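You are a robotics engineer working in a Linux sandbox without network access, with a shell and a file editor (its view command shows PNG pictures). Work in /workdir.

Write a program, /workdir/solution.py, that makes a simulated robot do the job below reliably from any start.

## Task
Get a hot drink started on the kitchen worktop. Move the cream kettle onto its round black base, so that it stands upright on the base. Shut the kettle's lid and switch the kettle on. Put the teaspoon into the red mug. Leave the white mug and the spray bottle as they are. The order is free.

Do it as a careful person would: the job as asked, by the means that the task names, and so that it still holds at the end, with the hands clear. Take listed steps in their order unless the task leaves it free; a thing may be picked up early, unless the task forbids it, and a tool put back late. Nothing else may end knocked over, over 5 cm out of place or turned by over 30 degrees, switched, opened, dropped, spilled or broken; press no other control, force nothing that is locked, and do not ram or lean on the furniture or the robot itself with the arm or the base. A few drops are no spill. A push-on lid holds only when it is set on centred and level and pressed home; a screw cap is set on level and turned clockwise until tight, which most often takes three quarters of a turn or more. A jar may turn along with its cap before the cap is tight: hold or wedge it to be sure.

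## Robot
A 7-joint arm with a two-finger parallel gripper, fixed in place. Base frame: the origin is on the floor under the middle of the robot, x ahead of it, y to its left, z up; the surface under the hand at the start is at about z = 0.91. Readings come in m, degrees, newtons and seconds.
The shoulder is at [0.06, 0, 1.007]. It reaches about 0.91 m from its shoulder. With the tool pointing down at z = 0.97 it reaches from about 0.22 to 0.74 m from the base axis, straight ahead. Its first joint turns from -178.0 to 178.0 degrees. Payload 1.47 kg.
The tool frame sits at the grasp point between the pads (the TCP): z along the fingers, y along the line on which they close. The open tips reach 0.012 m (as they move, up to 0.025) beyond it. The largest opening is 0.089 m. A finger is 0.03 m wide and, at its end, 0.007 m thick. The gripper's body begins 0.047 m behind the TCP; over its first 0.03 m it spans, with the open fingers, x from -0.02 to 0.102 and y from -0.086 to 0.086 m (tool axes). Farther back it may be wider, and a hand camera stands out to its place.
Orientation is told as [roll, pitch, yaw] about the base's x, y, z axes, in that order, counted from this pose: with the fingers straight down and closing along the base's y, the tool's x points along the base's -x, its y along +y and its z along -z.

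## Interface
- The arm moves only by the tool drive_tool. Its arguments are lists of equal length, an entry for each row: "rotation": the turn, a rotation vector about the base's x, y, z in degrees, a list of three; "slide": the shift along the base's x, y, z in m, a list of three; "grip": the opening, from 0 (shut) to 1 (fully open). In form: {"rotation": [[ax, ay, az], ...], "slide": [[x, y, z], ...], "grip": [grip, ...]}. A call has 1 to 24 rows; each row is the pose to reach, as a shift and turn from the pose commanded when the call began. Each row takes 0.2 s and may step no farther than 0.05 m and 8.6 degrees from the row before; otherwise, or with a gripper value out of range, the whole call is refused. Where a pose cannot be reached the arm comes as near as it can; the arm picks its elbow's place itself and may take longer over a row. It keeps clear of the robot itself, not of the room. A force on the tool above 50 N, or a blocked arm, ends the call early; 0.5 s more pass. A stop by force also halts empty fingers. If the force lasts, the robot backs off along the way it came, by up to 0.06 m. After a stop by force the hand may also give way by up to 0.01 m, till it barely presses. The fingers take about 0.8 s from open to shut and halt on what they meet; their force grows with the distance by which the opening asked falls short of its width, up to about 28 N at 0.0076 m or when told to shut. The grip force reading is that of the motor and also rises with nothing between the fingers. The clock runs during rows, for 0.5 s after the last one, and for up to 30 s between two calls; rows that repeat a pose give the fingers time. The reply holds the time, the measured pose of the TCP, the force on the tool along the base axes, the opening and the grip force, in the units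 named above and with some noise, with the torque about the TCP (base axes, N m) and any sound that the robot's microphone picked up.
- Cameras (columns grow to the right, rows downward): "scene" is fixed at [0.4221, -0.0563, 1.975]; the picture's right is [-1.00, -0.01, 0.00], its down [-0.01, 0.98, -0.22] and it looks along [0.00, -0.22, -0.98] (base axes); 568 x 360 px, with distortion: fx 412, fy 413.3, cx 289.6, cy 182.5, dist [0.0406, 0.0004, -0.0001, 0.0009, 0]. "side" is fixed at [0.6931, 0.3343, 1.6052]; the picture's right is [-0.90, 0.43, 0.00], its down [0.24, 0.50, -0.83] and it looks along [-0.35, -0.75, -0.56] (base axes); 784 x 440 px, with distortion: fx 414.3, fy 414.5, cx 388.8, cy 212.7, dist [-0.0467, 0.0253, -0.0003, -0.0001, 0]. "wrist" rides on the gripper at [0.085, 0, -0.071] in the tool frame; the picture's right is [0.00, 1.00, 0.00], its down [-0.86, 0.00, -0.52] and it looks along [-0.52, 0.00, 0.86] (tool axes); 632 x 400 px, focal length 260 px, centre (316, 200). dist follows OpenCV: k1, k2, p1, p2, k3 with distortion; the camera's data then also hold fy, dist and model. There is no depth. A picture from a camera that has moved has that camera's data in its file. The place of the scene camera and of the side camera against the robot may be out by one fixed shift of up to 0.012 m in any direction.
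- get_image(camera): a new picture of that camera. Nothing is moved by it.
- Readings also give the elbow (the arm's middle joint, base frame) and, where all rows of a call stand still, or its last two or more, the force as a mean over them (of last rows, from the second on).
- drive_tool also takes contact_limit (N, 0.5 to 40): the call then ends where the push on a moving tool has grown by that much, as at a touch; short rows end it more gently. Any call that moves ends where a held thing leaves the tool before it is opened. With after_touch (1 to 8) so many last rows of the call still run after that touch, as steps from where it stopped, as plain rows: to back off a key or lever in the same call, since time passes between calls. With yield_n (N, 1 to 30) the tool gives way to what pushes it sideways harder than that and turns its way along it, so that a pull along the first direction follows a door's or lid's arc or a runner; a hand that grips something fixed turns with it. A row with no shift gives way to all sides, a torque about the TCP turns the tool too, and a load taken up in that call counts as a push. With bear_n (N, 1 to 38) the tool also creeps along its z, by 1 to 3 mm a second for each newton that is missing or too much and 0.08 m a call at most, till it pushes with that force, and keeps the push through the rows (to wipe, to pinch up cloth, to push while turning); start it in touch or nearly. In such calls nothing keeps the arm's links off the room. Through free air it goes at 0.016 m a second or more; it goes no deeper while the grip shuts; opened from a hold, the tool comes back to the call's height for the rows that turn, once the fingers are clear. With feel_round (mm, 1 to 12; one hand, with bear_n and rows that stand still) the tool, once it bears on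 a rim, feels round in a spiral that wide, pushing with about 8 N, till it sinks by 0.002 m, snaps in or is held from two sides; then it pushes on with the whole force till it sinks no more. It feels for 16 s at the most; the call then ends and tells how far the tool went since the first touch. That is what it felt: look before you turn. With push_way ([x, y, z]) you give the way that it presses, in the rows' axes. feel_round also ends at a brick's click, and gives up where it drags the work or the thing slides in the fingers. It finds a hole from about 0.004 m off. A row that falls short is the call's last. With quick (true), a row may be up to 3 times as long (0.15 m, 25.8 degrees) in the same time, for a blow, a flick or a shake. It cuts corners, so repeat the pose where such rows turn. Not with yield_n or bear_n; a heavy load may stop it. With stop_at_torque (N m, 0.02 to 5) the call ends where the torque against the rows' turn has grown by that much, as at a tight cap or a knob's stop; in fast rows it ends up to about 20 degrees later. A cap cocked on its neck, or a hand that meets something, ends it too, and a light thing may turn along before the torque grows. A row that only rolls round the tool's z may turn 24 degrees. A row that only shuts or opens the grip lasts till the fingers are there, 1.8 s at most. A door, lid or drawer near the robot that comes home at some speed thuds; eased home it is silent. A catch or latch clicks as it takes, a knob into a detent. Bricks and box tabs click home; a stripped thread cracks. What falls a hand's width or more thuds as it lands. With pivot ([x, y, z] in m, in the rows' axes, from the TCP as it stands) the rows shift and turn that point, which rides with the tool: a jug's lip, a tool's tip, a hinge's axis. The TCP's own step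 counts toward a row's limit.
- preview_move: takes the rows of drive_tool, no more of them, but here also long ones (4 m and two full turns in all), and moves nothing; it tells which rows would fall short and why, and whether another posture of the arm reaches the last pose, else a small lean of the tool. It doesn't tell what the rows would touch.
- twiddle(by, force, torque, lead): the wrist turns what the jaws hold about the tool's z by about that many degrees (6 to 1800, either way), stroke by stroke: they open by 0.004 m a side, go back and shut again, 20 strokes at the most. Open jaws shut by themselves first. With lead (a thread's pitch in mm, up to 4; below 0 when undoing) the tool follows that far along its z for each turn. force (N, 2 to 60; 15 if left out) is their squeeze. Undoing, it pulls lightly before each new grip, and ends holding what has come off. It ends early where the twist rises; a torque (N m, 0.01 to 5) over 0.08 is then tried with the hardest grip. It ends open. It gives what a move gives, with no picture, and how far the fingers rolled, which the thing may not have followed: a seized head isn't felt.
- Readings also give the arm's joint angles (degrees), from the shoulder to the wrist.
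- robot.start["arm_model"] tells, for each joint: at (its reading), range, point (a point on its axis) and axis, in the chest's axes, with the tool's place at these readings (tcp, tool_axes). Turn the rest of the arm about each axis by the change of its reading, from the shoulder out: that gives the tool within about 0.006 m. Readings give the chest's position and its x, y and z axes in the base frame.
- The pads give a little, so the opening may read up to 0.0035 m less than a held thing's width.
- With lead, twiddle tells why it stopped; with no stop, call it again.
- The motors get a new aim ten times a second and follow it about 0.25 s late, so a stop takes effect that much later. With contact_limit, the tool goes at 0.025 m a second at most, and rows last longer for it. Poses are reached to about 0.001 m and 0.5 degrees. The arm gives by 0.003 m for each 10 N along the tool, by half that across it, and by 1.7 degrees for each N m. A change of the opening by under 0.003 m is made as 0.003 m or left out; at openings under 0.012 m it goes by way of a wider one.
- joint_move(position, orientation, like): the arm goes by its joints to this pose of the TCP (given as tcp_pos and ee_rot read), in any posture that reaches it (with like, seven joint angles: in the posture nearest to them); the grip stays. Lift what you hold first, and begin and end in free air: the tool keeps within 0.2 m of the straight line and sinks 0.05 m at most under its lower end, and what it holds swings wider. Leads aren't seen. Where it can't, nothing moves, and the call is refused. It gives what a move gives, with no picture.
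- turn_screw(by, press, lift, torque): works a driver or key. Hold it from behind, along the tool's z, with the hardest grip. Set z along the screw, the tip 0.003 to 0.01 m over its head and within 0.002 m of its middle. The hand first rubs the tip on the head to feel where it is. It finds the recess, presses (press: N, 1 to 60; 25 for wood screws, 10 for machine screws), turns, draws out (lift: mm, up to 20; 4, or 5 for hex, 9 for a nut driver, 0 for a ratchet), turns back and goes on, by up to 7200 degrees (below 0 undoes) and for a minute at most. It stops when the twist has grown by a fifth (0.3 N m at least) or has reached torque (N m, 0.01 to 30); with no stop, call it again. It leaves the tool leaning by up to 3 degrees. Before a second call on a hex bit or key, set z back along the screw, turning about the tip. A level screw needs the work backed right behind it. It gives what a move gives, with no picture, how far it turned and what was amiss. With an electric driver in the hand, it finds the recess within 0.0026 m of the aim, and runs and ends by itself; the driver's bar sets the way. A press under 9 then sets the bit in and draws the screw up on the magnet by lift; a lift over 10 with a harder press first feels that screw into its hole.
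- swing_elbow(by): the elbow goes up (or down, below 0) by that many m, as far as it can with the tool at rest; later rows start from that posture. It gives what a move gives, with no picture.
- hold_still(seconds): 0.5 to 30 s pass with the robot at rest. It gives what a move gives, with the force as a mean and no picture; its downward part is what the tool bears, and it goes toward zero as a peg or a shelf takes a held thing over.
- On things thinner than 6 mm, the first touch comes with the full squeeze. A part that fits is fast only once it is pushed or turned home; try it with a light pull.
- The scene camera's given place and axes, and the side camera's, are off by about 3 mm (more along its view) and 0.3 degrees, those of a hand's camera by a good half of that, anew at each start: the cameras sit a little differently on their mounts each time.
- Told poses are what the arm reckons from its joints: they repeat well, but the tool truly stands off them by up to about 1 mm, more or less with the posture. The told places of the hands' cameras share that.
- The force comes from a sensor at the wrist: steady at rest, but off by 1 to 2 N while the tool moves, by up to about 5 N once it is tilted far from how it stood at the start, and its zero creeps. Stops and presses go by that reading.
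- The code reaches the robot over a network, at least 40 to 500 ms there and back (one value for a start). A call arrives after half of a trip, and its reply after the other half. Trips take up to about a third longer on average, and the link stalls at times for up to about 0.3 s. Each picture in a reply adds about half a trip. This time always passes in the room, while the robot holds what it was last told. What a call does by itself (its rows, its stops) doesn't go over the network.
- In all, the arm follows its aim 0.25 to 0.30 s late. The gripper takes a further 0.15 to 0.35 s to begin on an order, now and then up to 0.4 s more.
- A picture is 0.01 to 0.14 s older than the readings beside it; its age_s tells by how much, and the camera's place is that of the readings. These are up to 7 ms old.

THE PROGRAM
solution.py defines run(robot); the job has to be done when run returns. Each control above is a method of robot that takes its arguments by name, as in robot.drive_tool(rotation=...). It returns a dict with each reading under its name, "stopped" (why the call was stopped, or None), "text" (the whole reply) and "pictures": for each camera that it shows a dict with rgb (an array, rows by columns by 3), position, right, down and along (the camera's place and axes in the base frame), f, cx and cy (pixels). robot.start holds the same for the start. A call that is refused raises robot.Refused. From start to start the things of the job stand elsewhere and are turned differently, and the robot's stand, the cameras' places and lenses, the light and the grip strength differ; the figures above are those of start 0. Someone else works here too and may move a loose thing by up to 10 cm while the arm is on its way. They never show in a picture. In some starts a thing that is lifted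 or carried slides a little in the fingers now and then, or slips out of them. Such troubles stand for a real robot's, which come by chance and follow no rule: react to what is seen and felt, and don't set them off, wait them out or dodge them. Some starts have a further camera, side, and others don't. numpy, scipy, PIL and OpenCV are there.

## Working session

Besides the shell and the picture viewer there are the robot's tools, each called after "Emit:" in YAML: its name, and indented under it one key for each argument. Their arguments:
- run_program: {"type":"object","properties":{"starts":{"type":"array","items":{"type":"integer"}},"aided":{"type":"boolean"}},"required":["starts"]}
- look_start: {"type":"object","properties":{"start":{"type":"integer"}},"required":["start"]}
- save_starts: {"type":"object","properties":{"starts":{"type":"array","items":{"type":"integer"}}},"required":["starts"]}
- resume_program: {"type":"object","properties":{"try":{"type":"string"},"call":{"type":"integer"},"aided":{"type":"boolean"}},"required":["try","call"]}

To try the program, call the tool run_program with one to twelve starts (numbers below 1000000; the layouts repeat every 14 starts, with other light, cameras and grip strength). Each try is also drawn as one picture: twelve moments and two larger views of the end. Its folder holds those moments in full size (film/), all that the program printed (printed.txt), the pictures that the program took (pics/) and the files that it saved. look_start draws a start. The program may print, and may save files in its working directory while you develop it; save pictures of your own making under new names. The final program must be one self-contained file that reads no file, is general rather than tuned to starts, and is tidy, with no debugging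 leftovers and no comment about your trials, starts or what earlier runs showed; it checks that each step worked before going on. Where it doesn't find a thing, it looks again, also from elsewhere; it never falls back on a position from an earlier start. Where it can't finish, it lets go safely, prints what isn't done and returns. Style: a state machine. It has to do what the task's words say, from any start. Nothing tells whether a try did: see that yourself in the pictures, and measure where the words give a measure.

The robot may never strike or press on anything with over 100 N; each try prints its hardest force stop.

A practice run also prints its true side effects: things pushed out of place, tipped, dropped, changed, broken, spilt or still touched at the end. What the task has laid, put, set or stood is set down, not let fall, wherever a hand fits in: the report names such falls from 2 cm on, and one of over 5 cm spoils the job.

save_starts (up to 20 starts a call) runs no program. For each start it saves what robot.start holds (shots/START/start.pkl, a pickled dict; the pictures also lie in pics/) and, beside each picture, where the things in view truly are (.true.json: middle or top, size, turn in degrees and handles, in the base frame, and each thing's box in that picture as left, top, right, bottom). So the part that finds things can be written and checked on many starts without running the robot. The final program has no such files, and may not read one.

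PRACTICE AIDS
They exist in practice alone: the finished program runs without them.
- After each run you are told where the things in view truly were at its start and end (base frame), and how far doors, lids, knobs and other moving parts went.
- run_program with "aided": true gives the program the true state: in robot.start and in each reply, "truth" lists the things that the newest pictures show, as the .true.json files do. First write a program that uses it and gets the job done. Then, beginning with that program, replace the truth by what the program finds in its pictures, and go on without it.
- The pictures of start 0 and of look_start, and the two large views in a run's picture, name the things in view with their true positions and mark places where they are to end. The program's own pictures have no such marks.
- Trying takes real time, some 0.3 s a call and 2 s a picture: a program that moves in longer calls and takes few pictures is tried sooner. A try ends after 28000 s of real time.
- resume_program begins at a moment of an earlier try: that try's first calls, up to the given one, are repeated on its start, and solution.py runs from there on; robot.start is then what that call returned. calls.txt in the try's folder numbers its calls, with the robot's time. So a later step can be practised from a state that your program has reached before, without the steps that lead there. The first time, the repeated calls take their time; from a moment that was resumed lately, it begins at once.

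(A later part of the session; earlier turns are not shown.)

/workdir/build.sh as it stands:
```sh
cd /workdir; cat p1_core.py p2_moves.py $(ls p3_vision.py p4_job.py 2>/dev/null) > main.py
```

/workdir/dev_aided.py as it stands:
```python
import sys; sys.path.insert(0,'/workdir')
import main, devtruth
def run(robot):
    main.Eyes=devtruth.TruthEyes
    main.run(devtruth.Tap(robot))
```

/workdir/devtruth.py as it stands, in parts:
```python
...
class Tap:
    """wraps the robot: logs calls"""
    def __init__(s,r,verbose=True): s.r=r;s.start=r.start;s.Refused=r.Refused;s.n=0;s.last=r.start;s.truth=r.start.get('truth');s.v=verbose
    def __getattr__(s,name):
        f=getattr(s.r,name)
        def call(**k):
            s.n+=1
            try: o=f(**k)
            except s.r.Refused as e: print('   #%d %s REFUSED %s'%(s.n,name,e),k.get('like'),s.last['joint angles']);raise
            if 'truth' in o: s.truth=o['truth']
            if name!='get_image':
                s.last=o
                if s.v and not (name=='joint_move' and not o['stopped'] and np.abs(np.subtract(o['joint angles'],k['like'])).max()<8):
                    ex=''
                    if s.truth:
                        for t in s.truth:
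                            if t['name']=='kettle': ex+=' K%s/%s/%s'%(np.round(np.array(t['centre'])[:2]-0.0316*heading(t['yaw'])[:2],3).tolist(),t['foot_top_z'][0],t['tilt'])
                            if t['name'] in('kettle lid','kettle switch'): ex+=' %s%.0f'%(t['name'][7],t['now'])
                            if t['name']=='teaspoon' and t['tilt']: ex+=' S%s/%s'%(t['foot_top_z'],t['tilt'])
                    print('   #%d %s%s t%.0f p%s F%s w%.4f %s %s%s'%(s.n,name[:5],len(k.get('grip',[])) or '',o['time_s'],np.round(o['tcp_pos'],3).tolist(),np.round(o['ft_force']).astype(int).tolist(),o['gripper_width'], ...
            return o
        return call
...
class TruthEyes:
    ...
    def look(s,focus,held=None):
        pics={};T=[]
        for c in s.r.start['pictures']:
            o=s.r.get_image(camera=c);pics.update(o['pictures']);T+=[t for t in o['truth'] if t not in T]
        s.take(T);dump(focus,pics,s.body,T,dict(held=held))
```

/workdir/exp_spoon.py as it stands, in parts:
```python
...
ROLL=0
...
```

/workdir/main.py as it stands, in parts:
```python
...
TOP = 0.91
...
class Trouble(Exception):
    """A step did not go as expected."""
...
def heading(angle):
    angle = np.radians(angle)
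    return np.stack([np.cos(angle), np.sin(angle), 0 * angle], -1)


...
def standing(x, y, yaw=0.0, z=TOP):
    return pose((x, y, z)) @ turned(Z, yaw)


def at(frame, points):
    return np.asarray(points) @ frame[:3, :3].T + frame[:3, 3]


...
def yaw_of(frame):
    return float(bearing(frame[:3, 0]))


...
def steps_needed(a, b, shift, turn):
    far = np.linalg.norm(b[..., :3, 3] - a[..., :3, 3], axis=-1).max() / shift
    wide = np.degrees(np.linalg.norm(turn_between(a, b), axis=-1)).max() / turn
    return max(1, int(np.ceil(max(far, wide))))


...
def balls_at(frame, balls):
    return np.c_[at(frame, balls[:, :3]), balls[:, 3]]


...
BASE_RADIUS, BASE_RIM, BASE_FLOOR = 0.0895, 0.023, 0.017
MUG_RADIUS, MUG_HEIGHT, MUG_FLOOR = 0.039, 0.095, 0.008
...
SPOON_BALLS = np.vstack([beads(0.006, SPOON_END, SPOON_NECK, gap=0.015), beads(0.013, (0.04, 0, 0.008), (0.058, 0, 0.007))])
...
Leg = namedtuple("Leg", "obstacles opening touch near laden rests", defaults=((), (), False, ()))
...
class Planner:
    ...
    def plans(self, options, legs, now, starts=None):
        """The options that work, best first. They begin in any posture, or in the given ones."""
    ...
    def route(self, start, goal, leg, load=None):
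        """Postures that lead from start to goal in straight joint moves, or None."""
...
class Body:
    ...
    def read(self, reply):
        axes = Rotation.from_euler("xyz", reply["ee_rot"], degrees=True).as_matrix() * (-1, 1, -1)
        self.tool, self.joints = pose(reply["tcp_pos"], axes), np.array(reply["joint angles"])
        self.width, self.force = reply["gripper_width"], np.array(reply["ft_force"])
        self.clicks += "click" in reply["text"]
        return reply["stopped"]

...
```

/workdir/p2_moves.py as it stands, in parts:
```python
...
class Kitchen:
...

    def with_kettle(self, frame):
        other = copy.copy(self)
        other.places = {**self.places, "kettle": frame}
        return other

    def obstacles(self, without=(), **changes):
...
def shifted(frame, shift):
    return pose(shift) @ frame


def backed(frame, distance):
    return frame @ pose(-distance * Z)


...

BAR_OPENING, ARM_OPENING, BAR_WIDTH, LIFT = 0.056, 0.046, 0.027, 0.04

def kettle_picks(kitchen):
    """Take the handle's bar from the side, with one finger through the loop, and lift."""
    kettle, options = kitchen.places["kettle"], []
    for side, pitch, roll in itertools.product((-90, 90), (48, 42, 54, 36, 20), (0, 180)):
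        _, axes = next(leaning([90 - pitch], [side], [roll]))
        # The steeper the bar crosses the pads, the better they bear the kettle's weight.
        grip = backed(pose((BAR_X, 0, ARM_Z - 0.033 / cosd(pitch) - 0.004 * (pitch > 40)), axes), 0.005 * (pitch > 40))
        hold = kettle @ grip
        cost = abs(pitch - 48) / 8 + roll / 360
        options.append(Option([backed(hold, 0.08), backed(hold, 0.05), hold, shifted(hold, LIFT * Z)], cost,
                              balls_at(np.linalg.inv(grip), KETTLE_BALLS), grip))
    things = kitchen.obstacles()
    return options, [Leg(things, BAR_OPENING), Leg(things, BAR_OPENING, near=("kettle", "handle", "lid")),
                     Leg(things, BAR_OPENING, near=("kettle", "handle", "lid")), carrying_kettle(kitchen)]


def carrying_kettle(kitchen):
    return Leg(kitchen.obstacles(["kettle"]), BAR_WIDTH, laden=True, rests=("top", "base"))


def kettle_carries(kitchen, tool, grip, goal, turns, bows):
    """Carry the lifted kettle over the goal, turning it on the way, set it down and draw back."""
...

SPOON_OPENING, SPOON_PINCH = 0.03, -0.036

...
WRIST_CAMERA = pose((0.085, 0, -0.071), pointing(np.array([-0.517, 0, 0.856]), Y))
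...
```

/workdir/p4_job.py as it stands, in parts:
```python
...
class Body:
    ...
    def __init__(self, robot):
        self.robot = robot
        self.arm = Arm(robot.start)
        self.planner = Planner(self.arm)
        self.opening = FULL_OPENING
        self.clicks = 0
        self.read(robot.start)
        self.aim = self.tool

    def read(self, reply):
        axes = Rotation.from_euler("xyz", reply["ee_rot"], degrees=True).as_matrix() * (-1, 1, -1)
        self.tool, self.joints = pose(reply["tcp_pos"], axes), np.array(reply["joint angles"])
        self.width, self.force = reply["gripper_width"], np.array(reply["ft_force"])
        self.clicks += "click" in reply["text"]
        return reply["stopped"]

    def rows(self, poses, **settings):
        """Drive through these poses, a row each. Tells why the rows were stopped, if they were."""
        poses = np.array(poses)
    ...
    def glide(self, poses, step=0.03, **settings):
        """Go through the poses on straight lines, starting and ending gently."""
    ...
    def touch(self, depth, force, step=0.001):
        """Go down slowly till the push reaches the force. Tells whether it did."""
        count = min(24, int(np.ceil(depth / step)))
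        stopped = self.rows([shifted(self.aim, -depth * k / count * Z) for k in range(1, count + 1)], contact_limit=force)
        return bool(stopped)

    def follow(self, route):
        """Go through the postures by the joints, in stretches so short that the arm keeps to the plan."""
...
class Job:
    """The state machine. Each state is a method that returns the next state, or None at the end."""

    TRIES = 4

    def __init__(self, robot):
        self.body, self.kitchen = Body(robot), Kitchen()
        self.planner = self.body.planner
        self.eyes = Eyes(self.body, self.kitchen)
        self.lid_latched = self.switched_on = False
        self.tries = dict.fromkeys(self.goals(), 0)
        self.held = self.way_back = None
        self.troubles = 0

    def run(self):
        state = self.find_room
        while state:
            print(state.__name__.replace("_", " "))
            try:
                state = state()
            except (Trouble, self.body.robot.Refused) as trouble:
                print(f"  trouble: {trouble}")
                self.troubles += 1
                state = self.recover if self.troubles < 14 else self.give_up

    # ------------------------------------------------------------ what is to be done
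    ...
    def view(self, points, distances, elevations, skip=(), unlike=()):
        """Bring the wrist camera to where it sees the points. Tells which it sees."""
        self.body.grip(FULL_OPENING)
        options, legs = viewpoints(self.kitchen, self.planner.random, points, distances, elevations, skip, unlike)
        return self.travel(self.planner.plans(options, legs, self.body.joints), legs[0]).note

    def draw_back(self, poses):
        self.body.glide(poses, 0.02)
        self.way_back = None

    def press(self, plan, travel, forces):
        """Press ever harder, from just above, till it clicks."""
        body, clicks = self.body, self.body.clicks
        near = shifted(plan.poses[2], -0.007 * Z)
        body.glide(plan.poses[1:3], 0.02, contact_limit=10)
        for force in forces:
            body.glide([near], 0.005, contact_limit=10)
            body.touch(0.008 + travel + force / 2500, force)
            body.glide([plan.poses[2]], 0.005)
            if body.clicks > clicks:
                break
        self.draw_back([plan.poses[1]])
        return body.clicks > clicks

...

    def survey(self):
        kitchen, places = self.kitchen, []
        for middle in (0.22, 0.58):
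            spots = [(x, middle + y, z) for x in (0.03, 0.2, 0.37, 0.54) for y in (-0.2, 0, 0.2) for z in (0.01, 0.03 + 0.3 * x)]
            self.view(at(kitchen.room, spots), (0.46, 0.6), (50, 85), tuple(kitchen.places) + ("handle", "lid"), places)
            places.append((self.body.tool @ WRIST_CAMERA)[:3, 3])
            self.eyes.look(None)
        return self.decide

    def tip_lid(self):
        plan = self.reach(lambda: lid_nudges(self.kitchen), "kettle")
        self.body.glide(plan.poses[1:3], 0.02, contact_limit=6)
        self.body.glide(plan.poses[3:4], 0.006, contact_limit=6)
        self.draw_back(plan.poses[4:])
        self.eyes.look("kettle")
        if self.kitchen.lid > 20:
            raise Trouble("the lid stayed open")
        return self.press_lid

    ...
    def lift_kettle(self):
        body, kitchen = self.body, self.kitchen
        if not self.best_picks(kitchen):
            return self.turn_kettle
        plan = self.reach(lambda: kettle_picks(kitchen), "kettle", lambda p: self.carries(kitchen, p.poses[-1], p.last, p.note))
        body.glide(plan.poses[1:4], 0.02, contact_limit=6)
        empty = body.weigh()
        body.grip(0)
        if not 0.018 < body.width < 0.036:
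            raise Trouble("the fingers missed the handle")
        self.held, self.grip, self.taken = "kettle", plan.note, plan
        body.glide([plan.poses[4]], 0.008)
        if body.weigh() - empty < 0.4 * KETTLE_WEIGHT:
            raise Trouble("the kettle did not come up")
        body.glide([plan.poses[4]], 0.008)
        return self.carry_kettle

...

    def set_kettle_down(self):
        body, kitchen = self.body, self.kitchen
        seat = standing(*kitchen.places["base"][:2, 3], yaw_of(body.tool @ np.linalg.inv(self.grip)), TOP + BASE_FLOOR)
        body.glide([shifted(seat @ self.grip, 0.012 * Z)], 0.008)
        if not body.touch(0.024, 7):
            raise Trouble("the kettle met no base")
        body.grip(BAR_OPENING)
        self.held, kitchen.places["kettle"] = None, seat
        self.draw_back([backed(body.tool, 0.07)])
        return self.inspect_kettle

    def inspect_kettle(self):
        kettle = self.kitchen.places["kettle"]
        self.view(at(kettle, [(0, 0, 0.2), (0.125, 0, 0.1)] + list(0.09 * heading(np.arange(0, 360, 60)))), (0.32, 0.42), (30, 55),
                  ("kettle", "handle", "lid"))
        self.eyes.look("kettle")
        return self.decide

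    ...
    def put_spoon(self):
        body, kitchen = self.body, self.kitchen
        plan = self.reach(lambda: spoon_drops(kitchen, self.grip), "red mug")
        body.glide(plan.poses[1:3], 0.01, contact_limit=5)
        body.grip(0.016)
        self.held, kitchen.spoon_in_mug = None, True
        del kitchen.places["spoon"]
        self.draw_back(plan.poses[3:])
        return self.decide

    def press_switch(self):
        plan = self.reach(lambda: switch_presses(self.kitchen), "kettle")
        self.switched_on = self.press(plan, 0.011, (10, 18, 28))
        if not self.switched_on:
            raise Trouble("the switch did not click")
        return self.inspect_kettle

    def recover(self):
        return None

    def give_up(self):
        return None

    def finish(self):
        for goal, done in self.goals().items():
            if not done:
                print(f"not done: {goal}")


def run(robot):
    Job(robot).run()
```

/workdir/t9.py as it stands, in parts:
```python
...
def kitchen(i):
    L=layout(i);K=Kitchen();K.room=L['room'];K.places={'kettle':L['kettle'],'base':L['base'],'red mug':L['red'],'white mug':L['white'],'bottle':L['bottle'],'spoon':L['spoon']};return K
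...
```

```bash
cd /workdir && cat > exp_state.py <<'E'
def run(robot):
    s=robot.start
    print(s['text'][:900])
    o=robot.get_image(camera='scene');robot.get_image(camera='wrist');robot.get_image(camera='side')
    for t in o['truth']:
        if t['name'] in('kettle','kettle base'): print({k:t[k] for k in t if k in('name','centre','top','yaw','tilt','foot_top_z')})
E
cp exp_state.py solution.py; head -45 runs/013_start0/printed.txt | cut -c1-200 | tail -32
```

```text
   #37 drive3 t40 p[0.528, -0.508, 1.173] F[1, -3, -2] w0.0000   K[0.522, -0.51]/0.91/0 l3 s0
   #38 drive2 t41 p[0.528, -0.508, 1.168] F[1, -3, -2] w0.0000   K[0.522, -0.51]/0.91/0 l3 s0
   #39 drive22 t46 p[0.529, -0.509, 1.163] F[3, -6, 15] w0.0000  heard: click K[0.522, -0.51]/0.91/0 l-0 s0
   #40 drive4 t48 p[0.528, -0.508, 1.164] F[4, -5, 4] w0.0000   K[0.521, -0.509]/0.91/0 l-0 s0
   #41 drive5 t49 p[0.509, -0.475, 1.201] F[1, -3, -2] w0.0000   K[0.521, -0.509]/0.91/0 l-0 s0
decide
lift kettle
   #42 drive3 t52 p[0.51, -0.476, 1.202] F[1, -3, -2] w0.0561   K[0.521, -0.509]/0.91/0 l-0 s0
   #51 drive7 t64 p[0.415, -0.442, 1.056] F[0, -4, -2] w0.0561   K[0.521, -0.509]/0.91/0 l-0 s0
   #52 hold_ t66 p[0.415, -0.442, 1.057] F[0, -4, -2] w0.0561  
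   #53 drive3 t67 p[0.414, -0.441, 1.056] F[-1, -1, -2] w0.0255   K[0.517, -0.506]/0.909/0 l-0 s0
   #54 drive8 t70 p[0.416, -0.443, 1.096] F[0, -4, -16] w0.0272   K[0.524, -0.497]/0.944/5 l-0 s-0
   #55 hold_ t72 p[0.415, -0.443, 1.096] F[0, -4, -16] w0.0272  
   #56 drive1 t72 p[0.414, -0.442, 1.096] F[0, -4, -16] w0.0275   K[0.522, -0.494]/0.941/5 l-0 s0
carry kettle
   MOVED kettle 0.015
   #60 drive20 t79 p[0.193, -0.564, 1.096] F[0, -4, -16] w0.0279   K[0.297, -0.619]/0.932/7 l-0 s-0
   MOVED kettle 0.258
set kettle down
   #64 drive3 t81 p[0.192, -0.564, 1.085] F[0, -4, -16] w0.0279   K[0.296, -0.619]/0.922/6 l-0 s0
   #65 drive24 t86 p[0.192, -0.564, 1.072] F[1, -4, -12] w0.0255 stopped in row 19: the force on the tool changed by as much as was asked; the commanded pose now lies on the row's line, as far along a
   #66 drive3 t89 p[0.191, -0.562, 1.068] F[0, -4, -2] w0.0561   K[0.297, -0.625]/0.926/0 l-0 s0
   #67 drive6 t90 p[0.215, -0.502, 1.092] F[0, -4, -2] w0.0561   K[0.297, -0.625]/0.926/0 l-0 s0
inspect kettle
   #68 drive3 t93 p[0.215, -0.502, 1.092] F[0, -4, -2] w0.0887   K[0.297, -0.625]/0.926/0 l-0 s0
decide
take spoon
   #74 drive3 t98 p[0.348, -0.414, 1.146] F[0, -3, -2] w0.0299   K[0.297, -0.625]/0.926/0 l-0 s0
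   #81 drive5 t107 p[0.403, -0.1, 0.953] F[-1, 0, 0] w0.0299   K[0.297, -0.625]/0.926/0 l-0 s0
   #82 drive4 t108 p[0.403, -0.1, 0.942] F[-1, 0, 0] w0.0299   K[0.297, -0.625]/0.926/0 l-0 s0
   #83 drive15 t111 p[0.403, -0.1, 0.938] F[-1, 0, 0] w0.0299 stopped in row 10: the force on the tool changed by as much as was asked; the commanded pose now lies on the row's line, as far along as t
   #84 drive3 t114 p[0.403, -0.099, 0.938] F[-1, -1, 2] w0.0082   K[0.297, -0.625]/0.926/0 l-0 s0
```

Emit:
resume_program:
  try: "013_start0"
  call: 60
  aided: true

```text
start 0: the program ran to its end; ended at 79 s after 3 calls; force stops 0; side effects: kettle is still touched; picture: runs/017_start0/film.png
truly, at the start (base frame, m): kettle middle [0.495, -0.493, 1.008], turned 148.0 degrees; kettle base top [0.298, -0.63, 0.927], turned -66.0 degrees; kettle lid middle [0.476, -0.482, 1.166], turned to 81.9 degrees (shut 0.0, open 82.0); kettle switch middle [0.526, -0.398, 0.932], turned to -0.0 degrees (shut 0.0, open 14.0); teaspoon middle [0.376, -0.107, 0.917], turned -165.0 degrees; mug middle [0.596, -0.154, 0.957], turned -46.0 degrees; tea bag middle [0.284, -0.241, 0.915]; mug middle [0.424, -0.254, 0.957], turned -95.0 degrees
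truly, at the end (base frame, m): kettle middle [0.271, -0.602, 1.046], turned 154.0 degrees; kettle lid middle [0.296, -0.624, 1.145], turned to -0.0 degrees (shut 0.0, open 82.0); kettle switch middle [0.293, -0.498, 0.98], turned to -0.0 degrees (shut 0.0, open 14.0); teaspoon middle [0.376, -0.107, 0.917], turned -165.0 degrees; mug middle [0.596, -0.154, 0.957], turned -46.0 degrees; kettle base middle [0.298, -0.63, 0.921], turned -66.0 degrees; top drawer middle [0.317, -0.428, 0.787], slid to 0.0 (shut 0.0, open 0.475); tea bag middle [0.284, -0.241, 0.915]; second socket switch middle [0.575, -0.667, 1.167], turned to 7.0 degrees (shut -7.0, open 7.0); socket switch middle [0.596, -0.646, 1.167], turned to -7.0 degrees (shut -7.0, open 7.0); mug middle [0.424, -0.254, 0.957], turned -95.0 degrees; microwave door middle [-0.152, -0.8, 0.993], turned to 0.0 degrees (shut 0.0, open 100.0)
truly, parts that move: kettle lid turns from 0 (shut) to 82 (open) degrees: 81.9 at the start, -0 to 81.9 on the way, -0 at the end; kettle switch turns from 0 (shut) to 14 (open) degrees: -0 at the start, -0 to -0 on the way, -0 at the end; socket switch turns from -7 (shut) to 7 (open) degrees: -7 at the start, -7 to -7 on the way, -7 at the end; second socket switch turns from -7 (shut) to 7 (open) degrees: 7 at the start, 7 to 7 on the way, 7 at the end; spray bottle trigger turns from 0 (shut) to 20 (open) degrees: -0 at the start, -0 to -0 on the way, -0 at the end; top drawer slides from 0 (shut) to 475 (open) mm: 0 at the start, 0 to 0 on the way, 0 at the end; second drawer slides from 0 (shut) to 475 (open) mm: 0 at the start, 0 to 0 on the way, 0 at the end; microwave door turns from 0 (shut) to 100 (open) degrees: 0 at the start, 0 to 0 on the way, 0 at the end
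time_s: 78.8
tcp_pos: [0.1926, -0.5638, 1.0964]
ee_rot: [0.4, 69.7, 70.5]
ft_force: [0.3, -3.7, -16.1]
ft_torque: [0.46, 1.42, -0.23]
gripper_width: 0.0275
grasp_force: 27.8
joint angles: [-78.6, -6.1, 11.2, 124.6, -91.6, 38.7, 110.8]
elbow: [0.0741, -0.0179, 1.304]
joints allow a turn about the tool's z of: [60.0, -280.0]
chest position: [0.0001, -0.0002, 1.0069]
chest axes: [[1.0, 0.0, -0.0001], [0.0, 1.0, 0.0003], [0.0001, -0.0003, 1.0]]
{'name': 'kettle', 'centre': [0.271, -0.602, 1.046], 'yaw': 154.0, 'tilt': 5, 'foot_top_z': [0.937, 1.154]}
{'name': 'kettle base', 'top': [0.298, -0.63, 0.927], 'yaw': -66.0}
{'name': 'kettle base', 'centre': [0.298, -0.63, 0.921], 'yaw': -66.0, 'tilt': 0, 'foot_top_z': [0.91, 0.933]}
```

Emit:
resume_program:
  try: "013_start0"
  call: 67
  aided: true

```text
start 0: the program ran to its end; ended at 90 s after 3 calls; force stops 0; side effects: none; picture: runs/018_start0/film.png
truly, at the start (base frame, m): kettle middle [0.495, -0.493, 1.008], turned 148.0 degrees; kettle base top [0.298, -0.63, 0.927], turned -66.0 degrees; kettle lid middle [0.476, -0.482, 1.166], turned to 81.9 degrees (shut 0.0, open 82.0); kettle switch middle [0.526, -0.398, 0.932], turned to -0.0 degrees (shut 0.0, open 14.0); teaspoon middle [0.376, -0.107, 0.917], turned -165.0 degrees; mug middle [0.596, -0.154, 0.957], turned -46.0 degrees; tea bag middle [0.284, -0.241, 0.915]; mug middle [0.424, -0.254, 0.957], turned -95.0 degrees
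truly, at the end (base frame, m): kettle middle [0.268, -0.612, 1.024], turned 155.0 degrees; kettle lid middle [0.293, -0.625, 1.125], turned to -0.0 degrees (shut 0.0, open 82.0); kettle switch middle [0.287, -0.514, 0.948], turned to 0.0 degrees (shut 0.0, open 14.0); teaspoon middle [0.376, -0.107, 0.917], turned -165.0 degrees; mug middle [0.596, -0.154, 0.957], turned -46.0 degrees; kettle base middle [0.298, -0.63, 0.921], turned -66.0 degrees; tea bag middle [0.284, -0.241, 0.915]; top drawer middle [0.317, -0.428, 0.787], slid to 0.0 (shut 0.0, open 0.475); mug middle [0.424, -0.254, 0.957], turned -95.0 degrees; second socket switch middle [0.575, -0.667, 1.167], turned to 7.0 degrees (shut -7.0, open 7.0); socket switch middle [0.596, -0.646, 1.167], turned to -7.0 degrees (shut -7.0, open 7.0)
truly, parts that move: kettle lid turns from 0 (shut) to 82 (open) degrees: 81.9 at the start, -0 to 81.9 on the way, -0 at the end; kettle switch turns from 0 (shut) to 14 (open) degrees: -0 at the start, -0 to -0 on the way, 0 at the end; top drawer slides from 0 (shut) to 475 (open) mm: 0 at the start, 0 to 0 on the way, 0 at the end; second socket switch turns from -7 (shut) to 7 (open) degrees: 7 at the start, 7 to 7 on the way, 7 at the end; socket switch turns from -7 (shut) to 7 (open) degrees: -7 at the start, -7 to -7 on the way, -7 at the end; microwave door turns from 0 (shut) to 100 (open) degrees: 0 at the start, 0 to 0 on the way, 0 at the end
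time_s: 89.2
tcp_pos: [0.2146, -0.5015, 1.0962]
ee_rot: [-1.2, 70.7, 69.0]
ft_force: [0.5, -3.9, -2.3]
ft_torque: [-0.13, 0.13, -0.27]
gripper_width: 0.0558
grasp_force: 0.0
joint angles: [-73.7, -15.1, 13.5, 133.8, -87.9, 43.9, 112.6]
elbow: [0.0641, 0.0291, 1.303]
joints allow a turn about the tool's z of: [60.0, -280.0]
chest position: [0.0, -0.0, 1.0069]
chest axes: [[1.0, 0.0, 0.0], [0.0, 1.0, 0.0], [0.0, 0.0, 1.0]]
{'name': 'kettle', 'centre': [0.268, -0.612, 1.024], 'yaw': 155.0, 'tilt': 0, 'foot_top_z': [0.926, 1.122]}
{'name': 'kettle base', 'top': [0.298, -0.63, 0.927], 'yaw': -66.0}
{'name': 'kettle base', 'centre': [0.298, -0.63, 0.921], 'yaw': -66.0, 'tilt': 0, 'foot_top_z': [0.91, 0.933]}
```

Emit:
resume_program:
  try: "013_start0"
  call: 70
  aided: true

```text
start 0: the program ran to its end; ended at 94 s after 3 calls; force stops 0; side effects: none; picture: runs/019_start0/film.png
truly, at the start (base frame, m): kettle middle [0.495, -0.493, 1.008], turned 148.0 degrees; kettle base top [0.298, -0.63, 0.927], turned -66.0 degrees; kettle lid middle [0.476, -0.482, 1.166], turned to 81.9 degrees (shut 0.0, open 82.0); kettle switch middle [0.526, -0.398, 0.932], turned to -0.0 degrees (shut 0.0, open 14.0); teaspoon middle [0.376, -0.107, 0.917], turned -165.0 degrees; mug middle [0.596, -0.154, 0.957], turned -46.0 degrees; tea bag middle [0.284, -0.241, 0.915]; mug middle [0.424, -0.254, 0.957], turned -95.0 degrees
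truly, at the end (base frame, m): kettle middle [0.268, -0.612, 1.024], turned 155.0 degrees; kettle lid middle [0.293, -0.625, 1.125], turned to -0.0 degrees (shut 0.0, open 82.0); kettle switch middle [0.287, -0.514, 0.948], turned to 0.0 degrees (shut 0.0, open 14.0); teaspoon middle [0.376, -0.107, 0.917], turned -165.0 degrees; mug middle [0.596, -0.154, 0.957], turned -46.0 degrees; mug middle [0.424, -0.254, 0.957], turned -95.0 degrees; tea bag middle [0.284, -0.241, 0.915]; kettle base middle [0.298, -0.63, 0.921], turned -66.0 degrees; socket switch middle [0.596, -0.646, 1.167], turned to -7.0 degrees (shut -7.0, open 7.0); second socket switch middle [0.575, -0.667, 1.167], turned to 7.0 degrees (shut -7.0, open 7.0); spray bottle middle [0.679, -0.396, 1.045], turned -135.0 degrees; spray bottle trigger middle [0.705, -0.37, 1.135], turned to -0.0 degrees (shut 0.0, open 20.0); top drawer middle [0.317, -0.428, 0.787], slid to 0.0 (shut 0.0, open 0.475)
truly, parts that move: kettle lid turns from 0 (shut) to 82 (open) degrees: 81.9 at the start, -0 to 81.9 on the way, -0 at the end; kettle switch turns from 0 (shut) to 14 (open) degrees: -0 at the start, -0 to -0 on the way, 0 at the end; top drawer slides from 0 (shut) to 475 (open) mm: 0 at the start, 0 to 0 on the way, 0 at the end; second socket switch turns from -7 (shut) to 7 (open) degrees: 7 at the start, 7 to 7 on the way, 7 at the end; socket switch turns from -7 (shut) to 7 (open) degrees: -7 at the start, -7 to -7 on the way, -7 at the end; spray bottle trigger turns from 0 (shut) to 20 (open) degrees: -0 at the start, -0 to -0 on the way, -0 at the end
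time_s: 93.7
tcp_pos: [0.3478, -0.4136, 1.1449]
ee_rot: [-30.3, 49.2, 32.4]
ft_force: [-0.2, -3.2, -2.2]
ft_torque: [0.01, 0.08, -0.12]
gripper_width: 0.0887
grasp_force: 0.0
joint angles: [-67.7, -12.7, 28.7, 116.7, -52.6, 63.9, 115.0]
elbow: [0.0761, 0.0281, 1.303]
chest position: [0.0, -0.0, 1.0069]
chest axes: [[1.0, 0.0, 0.0], [0.0, 1.0, 0.0001], [0.0, -0.0001, 1.0]]
{'name': 'kettle', 'centre': [0.268, -0.612, 1.024], 'yaw': 155.0, 'tilt': 0, 'foot_top_z': [0.926, 1.122]}
{'name': 'kettle base', 'centre': [0.298, -0.63, 0.921], 'yaw': -66.0, 'tilt': 0, 'foot_top_z': [0.91, 0.933]}
```

```bash
cd /workdir
python3 - <<'E'
import re
s=open('p2_moves.py').read()
s=s.replace("BAR_OPENING, ARM_OPENING, BAR_WIDTH, LIFT = 0.056, 0.046, 0.027, 0.04","BAR_OPENING, ARM_OPENING, BAR_WIDTH, LIFT = 0.05, 0.046, 0.027, 0.04")
s=s.replace("""    things = kitchen.obstacles()
    return options, [Leg(things, BAR_OPENING), Leg(things, BAR_OPENING, near=("kettle", "handle", "lid")),
                     Leg(things, BAR_OPENING, near=("kettle", "handle", "lid")), carrying_kettle(kitchen)]""",
"""    things, laden = kitchen.obstacles(), carrying_kettle(kitchen)
    return options, [Leg(things, BAR_OPENING), Leg(things, BAR_OPENING, near=("kettle", "handle", "lid")),
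                     Leg(laden.obstacles, BAR_OPENING), laden]""")
s=s.replace("SPOON_OPENING, SPOON_PINCH = 0.03, -0.036","SPOON_OPENING, SPOON_PINCH = 0.03, -0.03")
open('p2_moves.py','w').write(s)
E
bash build.sh; cat t11.py; OMP_NUM_THREADS=1 python3 t11.py 2>&1 | tail -40
```

```text
from t9 import *
class FB: pass
def job(i):
    s=start(i);J=Job.__new__(Job);J.body=FB();J.body.joints=np.array(s['joint angles']);J.planner=Planner(Arm(s));J.kitchen=kitchen(i);J.kitchen.lid=0;return J
if __name__=='__main__':
  for i in map(int,sys.argv[1:]):
    J=job(i);K=J.kitchen;t=time.time()
    picks=J.planner.plans(*kettle_picks(K),J.body.joints);out={}
    for p in picks:
        if gd(p.note) in out and out[gd(p.note)][0]: continue
        c=J.carries(K,p.poses[-1],p.last,p.note);out[gd(p.note)]=(c is not None,'%.1f'%p.score,c and '%.1f turn %d'%(c.score,wrap(yaw_of(c.note)-yaw_of(K.places['kettle']))))
        if sum(v[0] for v in out.values())>=2: break
    print(i,len(picks),'%.0fs'%(time.time()-t),out)
```

```bash
cd /workdir && OMP_NUM_THREADS=1 python3 t11.py 0 1 2 3 4 5 6 7 8 9 10 11 12 13 2>&1 | tail -40; cat t9.py | head -30
```

```text
0 48 2s {'pitch 48 from -90 cam +1': (True, '1.8', '3.0 turn 0'), 'pitch 42 from -90 cam +1': (True, '1.5', '3.0 turn 0')}
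1 31 2s {'pitch 48 from -90 cam +1': (True, '0.4', '1.2 turn 0'), 'pitch 48 from -90 cam -1': (True, '-0.2', '0.8 turn 0')}
2 18 10s {'pitch 48 from 90 cam -1': (False, '0.5', None), 'pitch 48 from 90 cam +1': (True, '0.9', '2.1 turn 105'), 'pitch 42 from 90 cam -1': (False, '0.0', None), 'pitch 42 from 90 cam +1': (True, '-0.1', '2.0 turn 105')}
3 46 2s {'pitch 48 from -90 cam +1': (True, '1.5', '1.9 turn -30'), 'pitch 42 from -90 cam +1': (True, '0.8', '1.9 turn -30')}
4 65 1s {'pitch 48 from 90 cam +1': (True, '1.4', '2.2 turn -90'), 'pitch 42 from 90 cam +1': (True, '1.0', '2.1 turn -105')}
5 67 1s {'pitch 48 from -90 cam +1': (True, '1.3', '2.6 turn 0'), 'pitch 42 from -90 cam +1': (True, '1.0', '2.7 turn 0')}
6 60 1s {'pitch 48 from 90 cam +1': (True, '1.6', '2.9 turn 0'), 'pitch 42 from 90 cam +1': (True, '1.3', '2.9 turn 0')}
7 54 2s {'pitch 48 from -90 cam +1': (True, '1.4', '2.9 turn -15'), 'pitch 42 from -90 cam +1': (True, '1.1', '2.3 turn -15')}
8 55 2s {'pitch 48 from -90 cam +1': (True, '1.3', '2.9 turn -15'), 'pitch 42 from -90 cam +1': (True, '0.9', '2.8 turn -15')}
9 33 2s {'pitch 48 from -90 cam +1': (True, '1.4', '3.0 turn 0'), 'pitch 42 from -90 cam +1': (True, '1.1', '2.9 turn -15')}
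10 32 2s {'pitch 48 from -90 cam +1': (True, '1.8', '2.8 turn -30'), 'pitch 42 from -90 cam +1': (True, '1.4', '2.8 turn -30')}
11 18 1s {'pitch 42 from -90 cam +1': (True, '-0.6', '0.5 turn -15'), 'pitch 36 from -90 cam +1': (True, '-1.1', '0.9 turn -15')}
12 27 1s {'pitch 48 from -90 cam +1': (True, '0.5', '0.9 turn -30'), 'pitch 48 from -90 cam -1': (True, '-0.1', '0.5 turn -30')}
13 60 2s {'pitch 48 from -90 cam +1': (True, '1.6', '1.9 turn 0'), 'pitch 42 from -90 cam +1': (True, '0.8', '1.9 turn 0')}
import sys,time
from devlib import start
from t8 import layout
from main import *
np.set_printoptions(precision=3,suppress=True,linewidth=170)
def kitchen(i):
    L=layout(i);K=Kitchen();K.room=L['room'];K.places={'kettle':L['kettle'],'base':L['base'],'red mug':L['red'],'white mug':L['white'],'bottle':L['bottle'],'spoon':L['spoon']};return K
def gd(g):
    z=g[:3,2];return 'pitch %d from %d cam %+d'%(round(-np.degrees(np.arcsin(z[2]))),round(bearing(-z)),np.sign(g[2,0]))
if __name__=='__main__':
  for i in map(int,sys.argv[1:]):
    s=start(i);P=Planner(Arm(s));q=np.array(s['joint angles']);K=kitchen(i);print('=== layout',i)
    def T(name,ol,**k):
        t=time.time();p=P.plans(*ol,q,**k);print(name,len(ol[0]),'->',len(p),'%.1fs'%(time.time()-t),('%.2f'%p[0].score,p[0].first.round()) if p else '');return p
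    T('nudge',lid_nudges(K));K.lid=0;T('press',lid_presses(K))
    if i==2:
        for a in (-90,-60,60,90): T('turn %d'%a,kettle_turns(K,a,0))
        K.places['kettle']=K.places['kettle']@turned(Z,60)
    picks=T('pick',kettle_picks(K));seen=set()
    for p in picks:
        if gd(p.note) in seen: continue
        seen.add(gd(p.note))
        if len(seen)>3: break
        c=T('  carry '+gd(p.note)+' %.2f'%p.score,kettle_carries(K,p.poses[-1],p.note,shifted(K.places['base'],BASE_FLOOR*Z),range(-150,151,30),[(0,1/3),(.08,1/3)]),starts=p.last)
        if c: end=c[0].note;print('     turn',round(wrap(yaw_of(end)-yaw_of(K.places['kettle']))))
        if c: break
    if picks and c: K.places['kettle']=end;T('switch',switch_presses(K))
    sp=T('spoon',spoon_picks(K))
    if sp: T('drop '+gd(sp[0].note),spoon_drops(K,sp[0].note))
```

```bash
cd /workdir && python3 - <<'E'
s=open('p4_job.py').read()

s=s.replace("""        self.clicks += "click" in reply["text"]
        return reply["stopped"]
""","""        self.clicks += "click" in reply["text"]
        self.slipped |= "left the tool" in str(reply["stopped"])
        return reply["stopped"]
""")
s=s.replace("""        self.clicks = 0
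""","""        self.clicks, self.slipped = 0, False
""")
s=s.replace("""        else:
            self.aim = self.tool
        return stopped

    def grip(self, opening):
        if opening != self.opening:
            self.opening = opening
""","""        else:
            self.aim = self.tool
        if steps_needed(self.tool, self.aim, 0.02, 8) > 1:
            self.aim = self.tool
            raise Trouble("the arm fell short")
        return stopped

    def grip(self, opening):
        if opening != self.opening:
            self.opening, self.slipped = opening, False
""")
s=s.replace("""contact_limit=force)
        return bool(stopped)""","""contact_limit=force)
        return bool(stopped)""")

s=s.replace("""        self.held = self.way_back = None
        self.troubles = 0
""","""        self.held = self.grip = self.taken = self.way_back = None
        self.troubles = 0
""")
s=s.replace("""                state = self.recover if self.troubles < 14 else self.give_up
""","""                state = self.recover if self.troubles < self.TROUBLES + 4 else self.finish
""")
s=s.replace("    TRIES = 4\n","    TRIES, TROUBLES = 5, 14\n")

a=s.index("    def survey(self):");b=s.index("    def tip_lid(self):")
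s=s[:a]+'''    def survey(self):
        """Look over the worktop, from ever new places while a thing is missing."""
        kitchen, stands = self.kitchen, []
        for count, middle in enumerate((0.22, 0.58) * 4):
            spots = [(x, middle + y, z) for x in (0.03, 0.2, 0.37, 0.54) for y in (-0.2, 0, 0.2) for z in (0.01, 0.03 + 0.3 * x)]
            self.view(at(kitchen.room, spots), (0.46, 0.6), (50, 85), tuple(kitchen.places) + ("handle", "lid"), stands)
            stands.append((self.body.tool @ WRIST_CAMERA)[:3, 3])
            self.eyes.look(None)
            if count and not kitchen.missing():
                break
        return self.decide

'''+s[b:]

a=s.index("    def set_kettle_down(self):");b=s.index("    def inspect_kettle(self):")
s=s[:a]+'''    def set_kettle_down(self):
        body, kitchen = self.body, self.kitchen
        seat = standing(*kitchen.places["base"][:2, 3], yaw_of(body.tool @ np.linalg.inv(self.grip)), TOP + BASE_FLOOR)
        body.glide([shifted(seat @ self.grip, 0.01 * Z)], 0.008)
        if not body.touch(0.022, 9):
            raise Trouble("the kettle met no base")
        kitchen.places["kettle"] = seat
        self.release(BAR_OPENING)
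        return self.inspect_kettle

'''+s[b:]
s=s.replace('''    def press(self, plan, travel, forces):''','''    def release(self, opening):
        self.body.grip(opening)
        self.held = None
        self.way_back = [backed(self.body.aim, 0.07)]
        self.draw_back(self.way_back)

    def press(self, plan, travel, forces):''')
s=s.replace('''        body.glide([plan.poses[4]], 0.008)
        return self.carry_kettle''','''        return self.carry_kettle''')
s=s.replace('''        body.grip(0.016)
        self.held, kitchen.spoon_in_mug = None, True
        del kitchen.places["spoon"]
        self.draw_back(plan.poses[3:])
        return self.decide
''','''        body.grip(0.016)
        self.held, kitchen.spoon_in_mug = None, True
        del kitchen.places["spoon"]
        self.draw_back(plan.poses[3:])
        return self.inspect_mug

    def inspect_mug(self):
        mug = self.kitchen.places["red mug"]
        self.view(at(mug, [(0, 0, 0.13)] + list(0.04 * heading(np.arange(0, 360, 60)) + MUG_HEIGHT * Z)), (0.2, 0.28), (62, 88), ("red mug",))
        self.eyes.look("red mug")
        return self.decide
''')
a=s.index("    def recover(self):");b=s.index("    def finish(self):")
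s=s[:a]+'''    def recover(self):
        """After a trouble: get rid of what is held, draw the hand out and look at everything anew."""
        body = self.body
        if self.held and (body.slipped or body.width < 0.001):
            print(f"  the {self.held} slipped out")
            self.kitchen.places.pop(self.held, None)
            self.held, self.way_back = None, [backed(body.aim, 0.07)]
            if body.width > 0.015:
                body.grip(BAR_OPENING)
        way, self.way_back = self.way_back, None
        if way and self.held != "kettle":
            body.glide(way, 0.02, contact_limit=20)
        if self.held:
            return self.put_back if self.taken else self.let_go
        if self.kitchen.room is None:
            return self.finish
        return self.survey if self.troubles < self.TROUBLES else self.finish

    def put_back(self):
        """Bring what is held to where it was taken from."""
        body, kitchen = self.body, self.kitchen
        taken, self.taken = self.taken, None
        if self.held == "kettle":
            home = taken.poses[3] @ np.linalg.inv(taken.note)
            options, legs = kettle_carries(kitchen, body.tool, self.grip, home, range(-165, 166, 15), ((0, 1 / 3), (0.07, 1 / 3)))
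            for plan in self.planner.plans(options, legs, body.joints, body.joints)[:1]:
                body.glide(plan.poses[1:4], 0.02)
        else:
            leg = Leg(kitchen.obstacles(["spoon"]), 0.004, laden=True)
            body.follow(self.planner.route(body.joints, taken.last, leg, balls_at(np.linalg.inv(self.grip), SPOON_BALLS)) or [])
        return self.let_go

    def let_go(self):
        """Lower what is held till it rests on something, and only then open the fingers."""
        force, opening = (9, BAR_OPENING) if self.held == "kettle" else (3, SPOON_OPENING)
        for _ in range(8):
            if self.body.touch(0.048, force, 0.002):
                break
        self.release(opening)
        return self.recover

'''+s[b:]
open('p4_job.py','w').write(s)
s=open('p2_moves.py').read()
s=s.replace('''    def with_kettle(self, frame):''','''    def missing(self):
        names = ["kettle", "base", "red mug", "white mug", "bottle"] + ["spoon"] * (not self.spoon_in_mug)
        return [name for name in names if name not in self.places]

    def with_kettle(self, frame):''')
open('p2_moves.py','w').write(s)
E
bash build.sh; cp dev_aided.py solution.py
cat > summ.py <<'E'
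import sys,glob,re
# short summary of runs: states and troubles
for d in sys.argv[1:]:
  for f in sorted(glob.glob('runs/%s*/printed.txt'%d)):
    L=open(f).read().split('\n');print(f.split('/')[1],' | '.join(l.strip()[:110] for l in L if l and not l.lstrip().startswith('#')))
E
sed -i 's/    def __init__(s,r,verbose=True): s.r=r/    def __init__(s,r,verbose=True): s.f=open("log.txt","w",1);s.r=r/; s/                    print(.   #%d %s%s t/                    s.log(\x27   #%d %s%s t/; s/^    def __getattr__(s,name):/    def log(s,*a): print(*a,file=s.f)\n    def __getattr__(s,name):/' devtruth.py; grep -n "s.log\|def log" devtruth.py | cut -c1-120
```

```text
32:    def log(s,*a): print(*a,file=s.f)
49:                    s.log('   #%d %s%s t%.0f p%s F%s w%.4f %s %s%s'%(s.n,name[:5],len(k.get('grip',[])) or '',o['time
```

Emit:
run_program:
  starts: [1,2]
  aided: true

```text
start 1: the program ran to its end; ended at 305 s after 204 calls; force stops 0; side effects: none; picture: runs/020_start1/film.png
truly, at the start (base frame, m): kettle middle [0.631, -0.515, 1.008], turned -128.0 degrees; kettle base top [0.279, -0.492, 0.927], turned -59.0 degrees; kettle lid middle [0.618, -0.532, 1.166], turned to 81.9 degrees (shut 0.0, open 82.0); kettle switch middle [0.54, -0.474, 0.932], turned to -0.0 degrees (shut 0.0, open 14.0); teaspoon middle [0.561, 0.031, 0.917], turned 59.0 degrees; mug middle [0.667, -0.225, 0.957], turned 174.0 degrees; tea bag middle [0.354, -0.17, 0.915]; mug middle [0.495, -0.184, 0.957], turned -95.0 degrees
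truly, at the end (base frame, m): kettle middle [0.257, -0.518, 1.024], turned -127.0 degrees; kettle lid middle [0.274, -0.496, 1.125], turned to -0.0 degrees (shut 0.0, open 82.0); kettle switch middle [0.166, -0.48, 0.939], turned to 14.0 degrees (shut 0.0, open 14.0); teaspoon middle [0.686, -0.249, 0.981], turned 91.0 degrees; mug middle [0.667, -0.225, 0.957], turned 174.0 degrees; kettle base middle [0.279, -0.492, 0.921], turned -59.0 degrees; microwave door middle [-0.082, -0.73, 0.993], turned to 0.0 degrees (shut 0.0, open 100.0); tea bag middle [0.354, -0.17, 0.915]
truly, parts that move: kettle lid turns from 0 (shut) to 82 (open) degrees: 81.9 at the start, -0 to 81.9 on the way, -0 at the end; kettle switch turns from 0 (shut) to 14 (open) degrees: -0 at the start, -0 to 14 on the way, 14 at the end; spray bottle trigger turns from 0 (shut) to 20 (open) degrees: -0 at the start, -0 to -0 on the way, -0 at the end; socket switch turns from -7 (shut) to 7 (open) degrees: -7 at the start, -7 to -7 on the way, -7 at the end; top drawer slides from 0 (shut) to 475 (open) mm: 0 at the start, 0 to 0 on the way, 0 at the end; second socket switch turns from -7 (shut) to 7 (open) degrees: 7 at the start, 7 to 7 on the way, 7 at the end; microwave door turns from 0 (shut) to 100 (open) degrees: 0 at the start, 0 to 0 on the way, 0 at the end; tap lever turns from 0 (shut) to 40 (open) degrees: 0 at the start, 0 to 0 on the way, 0 at the end
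find room
layout (np.float64(0.0), 1)
survey
  trouble: no free way for the arm
recover
survey
decide
tip lid
press lid
decide
lift kettle
carry kettle
   MOVED kettle 0.372
set kettle down
inspect kettle
decide
take spoon
put spoon
   MOVED spoon 0.297
inspect mug
decide
press switch
inspect kettle
decide
finish

start 2: the program ran to its end; ended at 199 s after 151 calls; force stops 0; side effects: none; picture: runs/020_start2/film.png
truly, at the start (base frame, m): kettle middle [0.598, -0.056, 1.008], turned 5.0 degrees; kettle base top [0.643, -0.263, 0.927], turned -169.0 degrees; kettle lid middle [0.62, -0.054, 1.166], turned to 81.9 degrees (shut 0.0, open 82.0); kettle switch middle [0.631, -0.15, 0.932], turned to -0.0 degrees (shut 0.0, open 14.0); teaspoon middle [0.41, 0.289, 0.917], turned 179.0 degrees; mug middle [0.657, 0.275, 0.957], turned -110.0 degrees; mug middle [0.48, 0.17, 0.957], turned -50.0 degrees; tea bag middle [0.371, 0.08, 0.915]
truly, at the end (base frame, m): kettle middle [0.633, -0.231, 1.024], turned 110.0 degrees; kettle lid middle [0.642, -0.257, 1.125], turned to -0.0 degrees (shut 0.0, open 82.0); kettle switch middle [0.714, -0.176, 0.939], turned to 14.0 degrees (shut 0.0, open 14.0); teaspoon middle [0.682, 0.303, 0.981], turned -150.0 degrees; mug middle [0.657, 0.275, 0.957], turned -110.0 degrees; kettle base middle [0.643, -0.263, 0.921], turned -169.0 degrees; second socket switch middle [0.879, -0.015, 1.167], turned to 7.0 degrees (shut -7.0, open 7.0); socket switch middle [0.879, 0.015, 1.167], turned to -7.0 degrees (shut -7.0, open 7.0); mug middle [0.48, 0.17, 0.957], turned -50.0 degrees; tea bag middle [0.371, 0.08, 0.915]; top drawer middle [0.527, -0.029, 0.787], slid to 0.0 (shut 0.0, open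 0.475); spray bottle middle [0.76, 0.25, 1.045], turned -90.0 degrees; spray bottle trigger middle [0.76, 0.287, 1.135], turned to -0.0 degrees (shut 0.0, open 20.0)
truly, parts that move: kettle lid turns from 0 (shut) to 82 (open) degrees: 81.9 at the start, -0 to 81.9 on the way, -0 at the end; kettle switch turns from 0 (shut) to 14 (open) degrees: -0 at the start, -0 to 14 on the way, 14 at the end; spray bottle trigger turns from 0 (shut) to 20 (open) degrees: -0 at the start, -0 to -0 on the way, -0 at the end; socket switch turns from -7 (shut) to 7 (open) degrees: -7 at the start, -7 to -7 on the way, -7 at the end; second socket switch turns from -7 (shut) to 7 (open) degrees: 7 at the start, 7 to 7 on the way, 7 at the end; microwave door turns from 0 (shut) to 100 (open) degrees: 0 at the start, 0 to 0 on the way, 0 at the end; top drawer slides from 0 (shut) to 475 (open) mm: 0 at the start, 0 to 0 on the way, 0 at the end; second drawer slides from 0 (shut) to 475 (open) mm: 0 at the start, 0 to 0 on the way, 0 at the end
find room
layout (np.float64(0.0), 2)
survey
decide
tip lid
press lid
decide
lift kettle
carry kettle
   MOVED kettle 0.213
set kettle down
inspect kettle
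decide
take spoon
put spoon
   MOVED spoon 0.272
inspect mug
decide
press switch
inspect kettle
decide
finish
```

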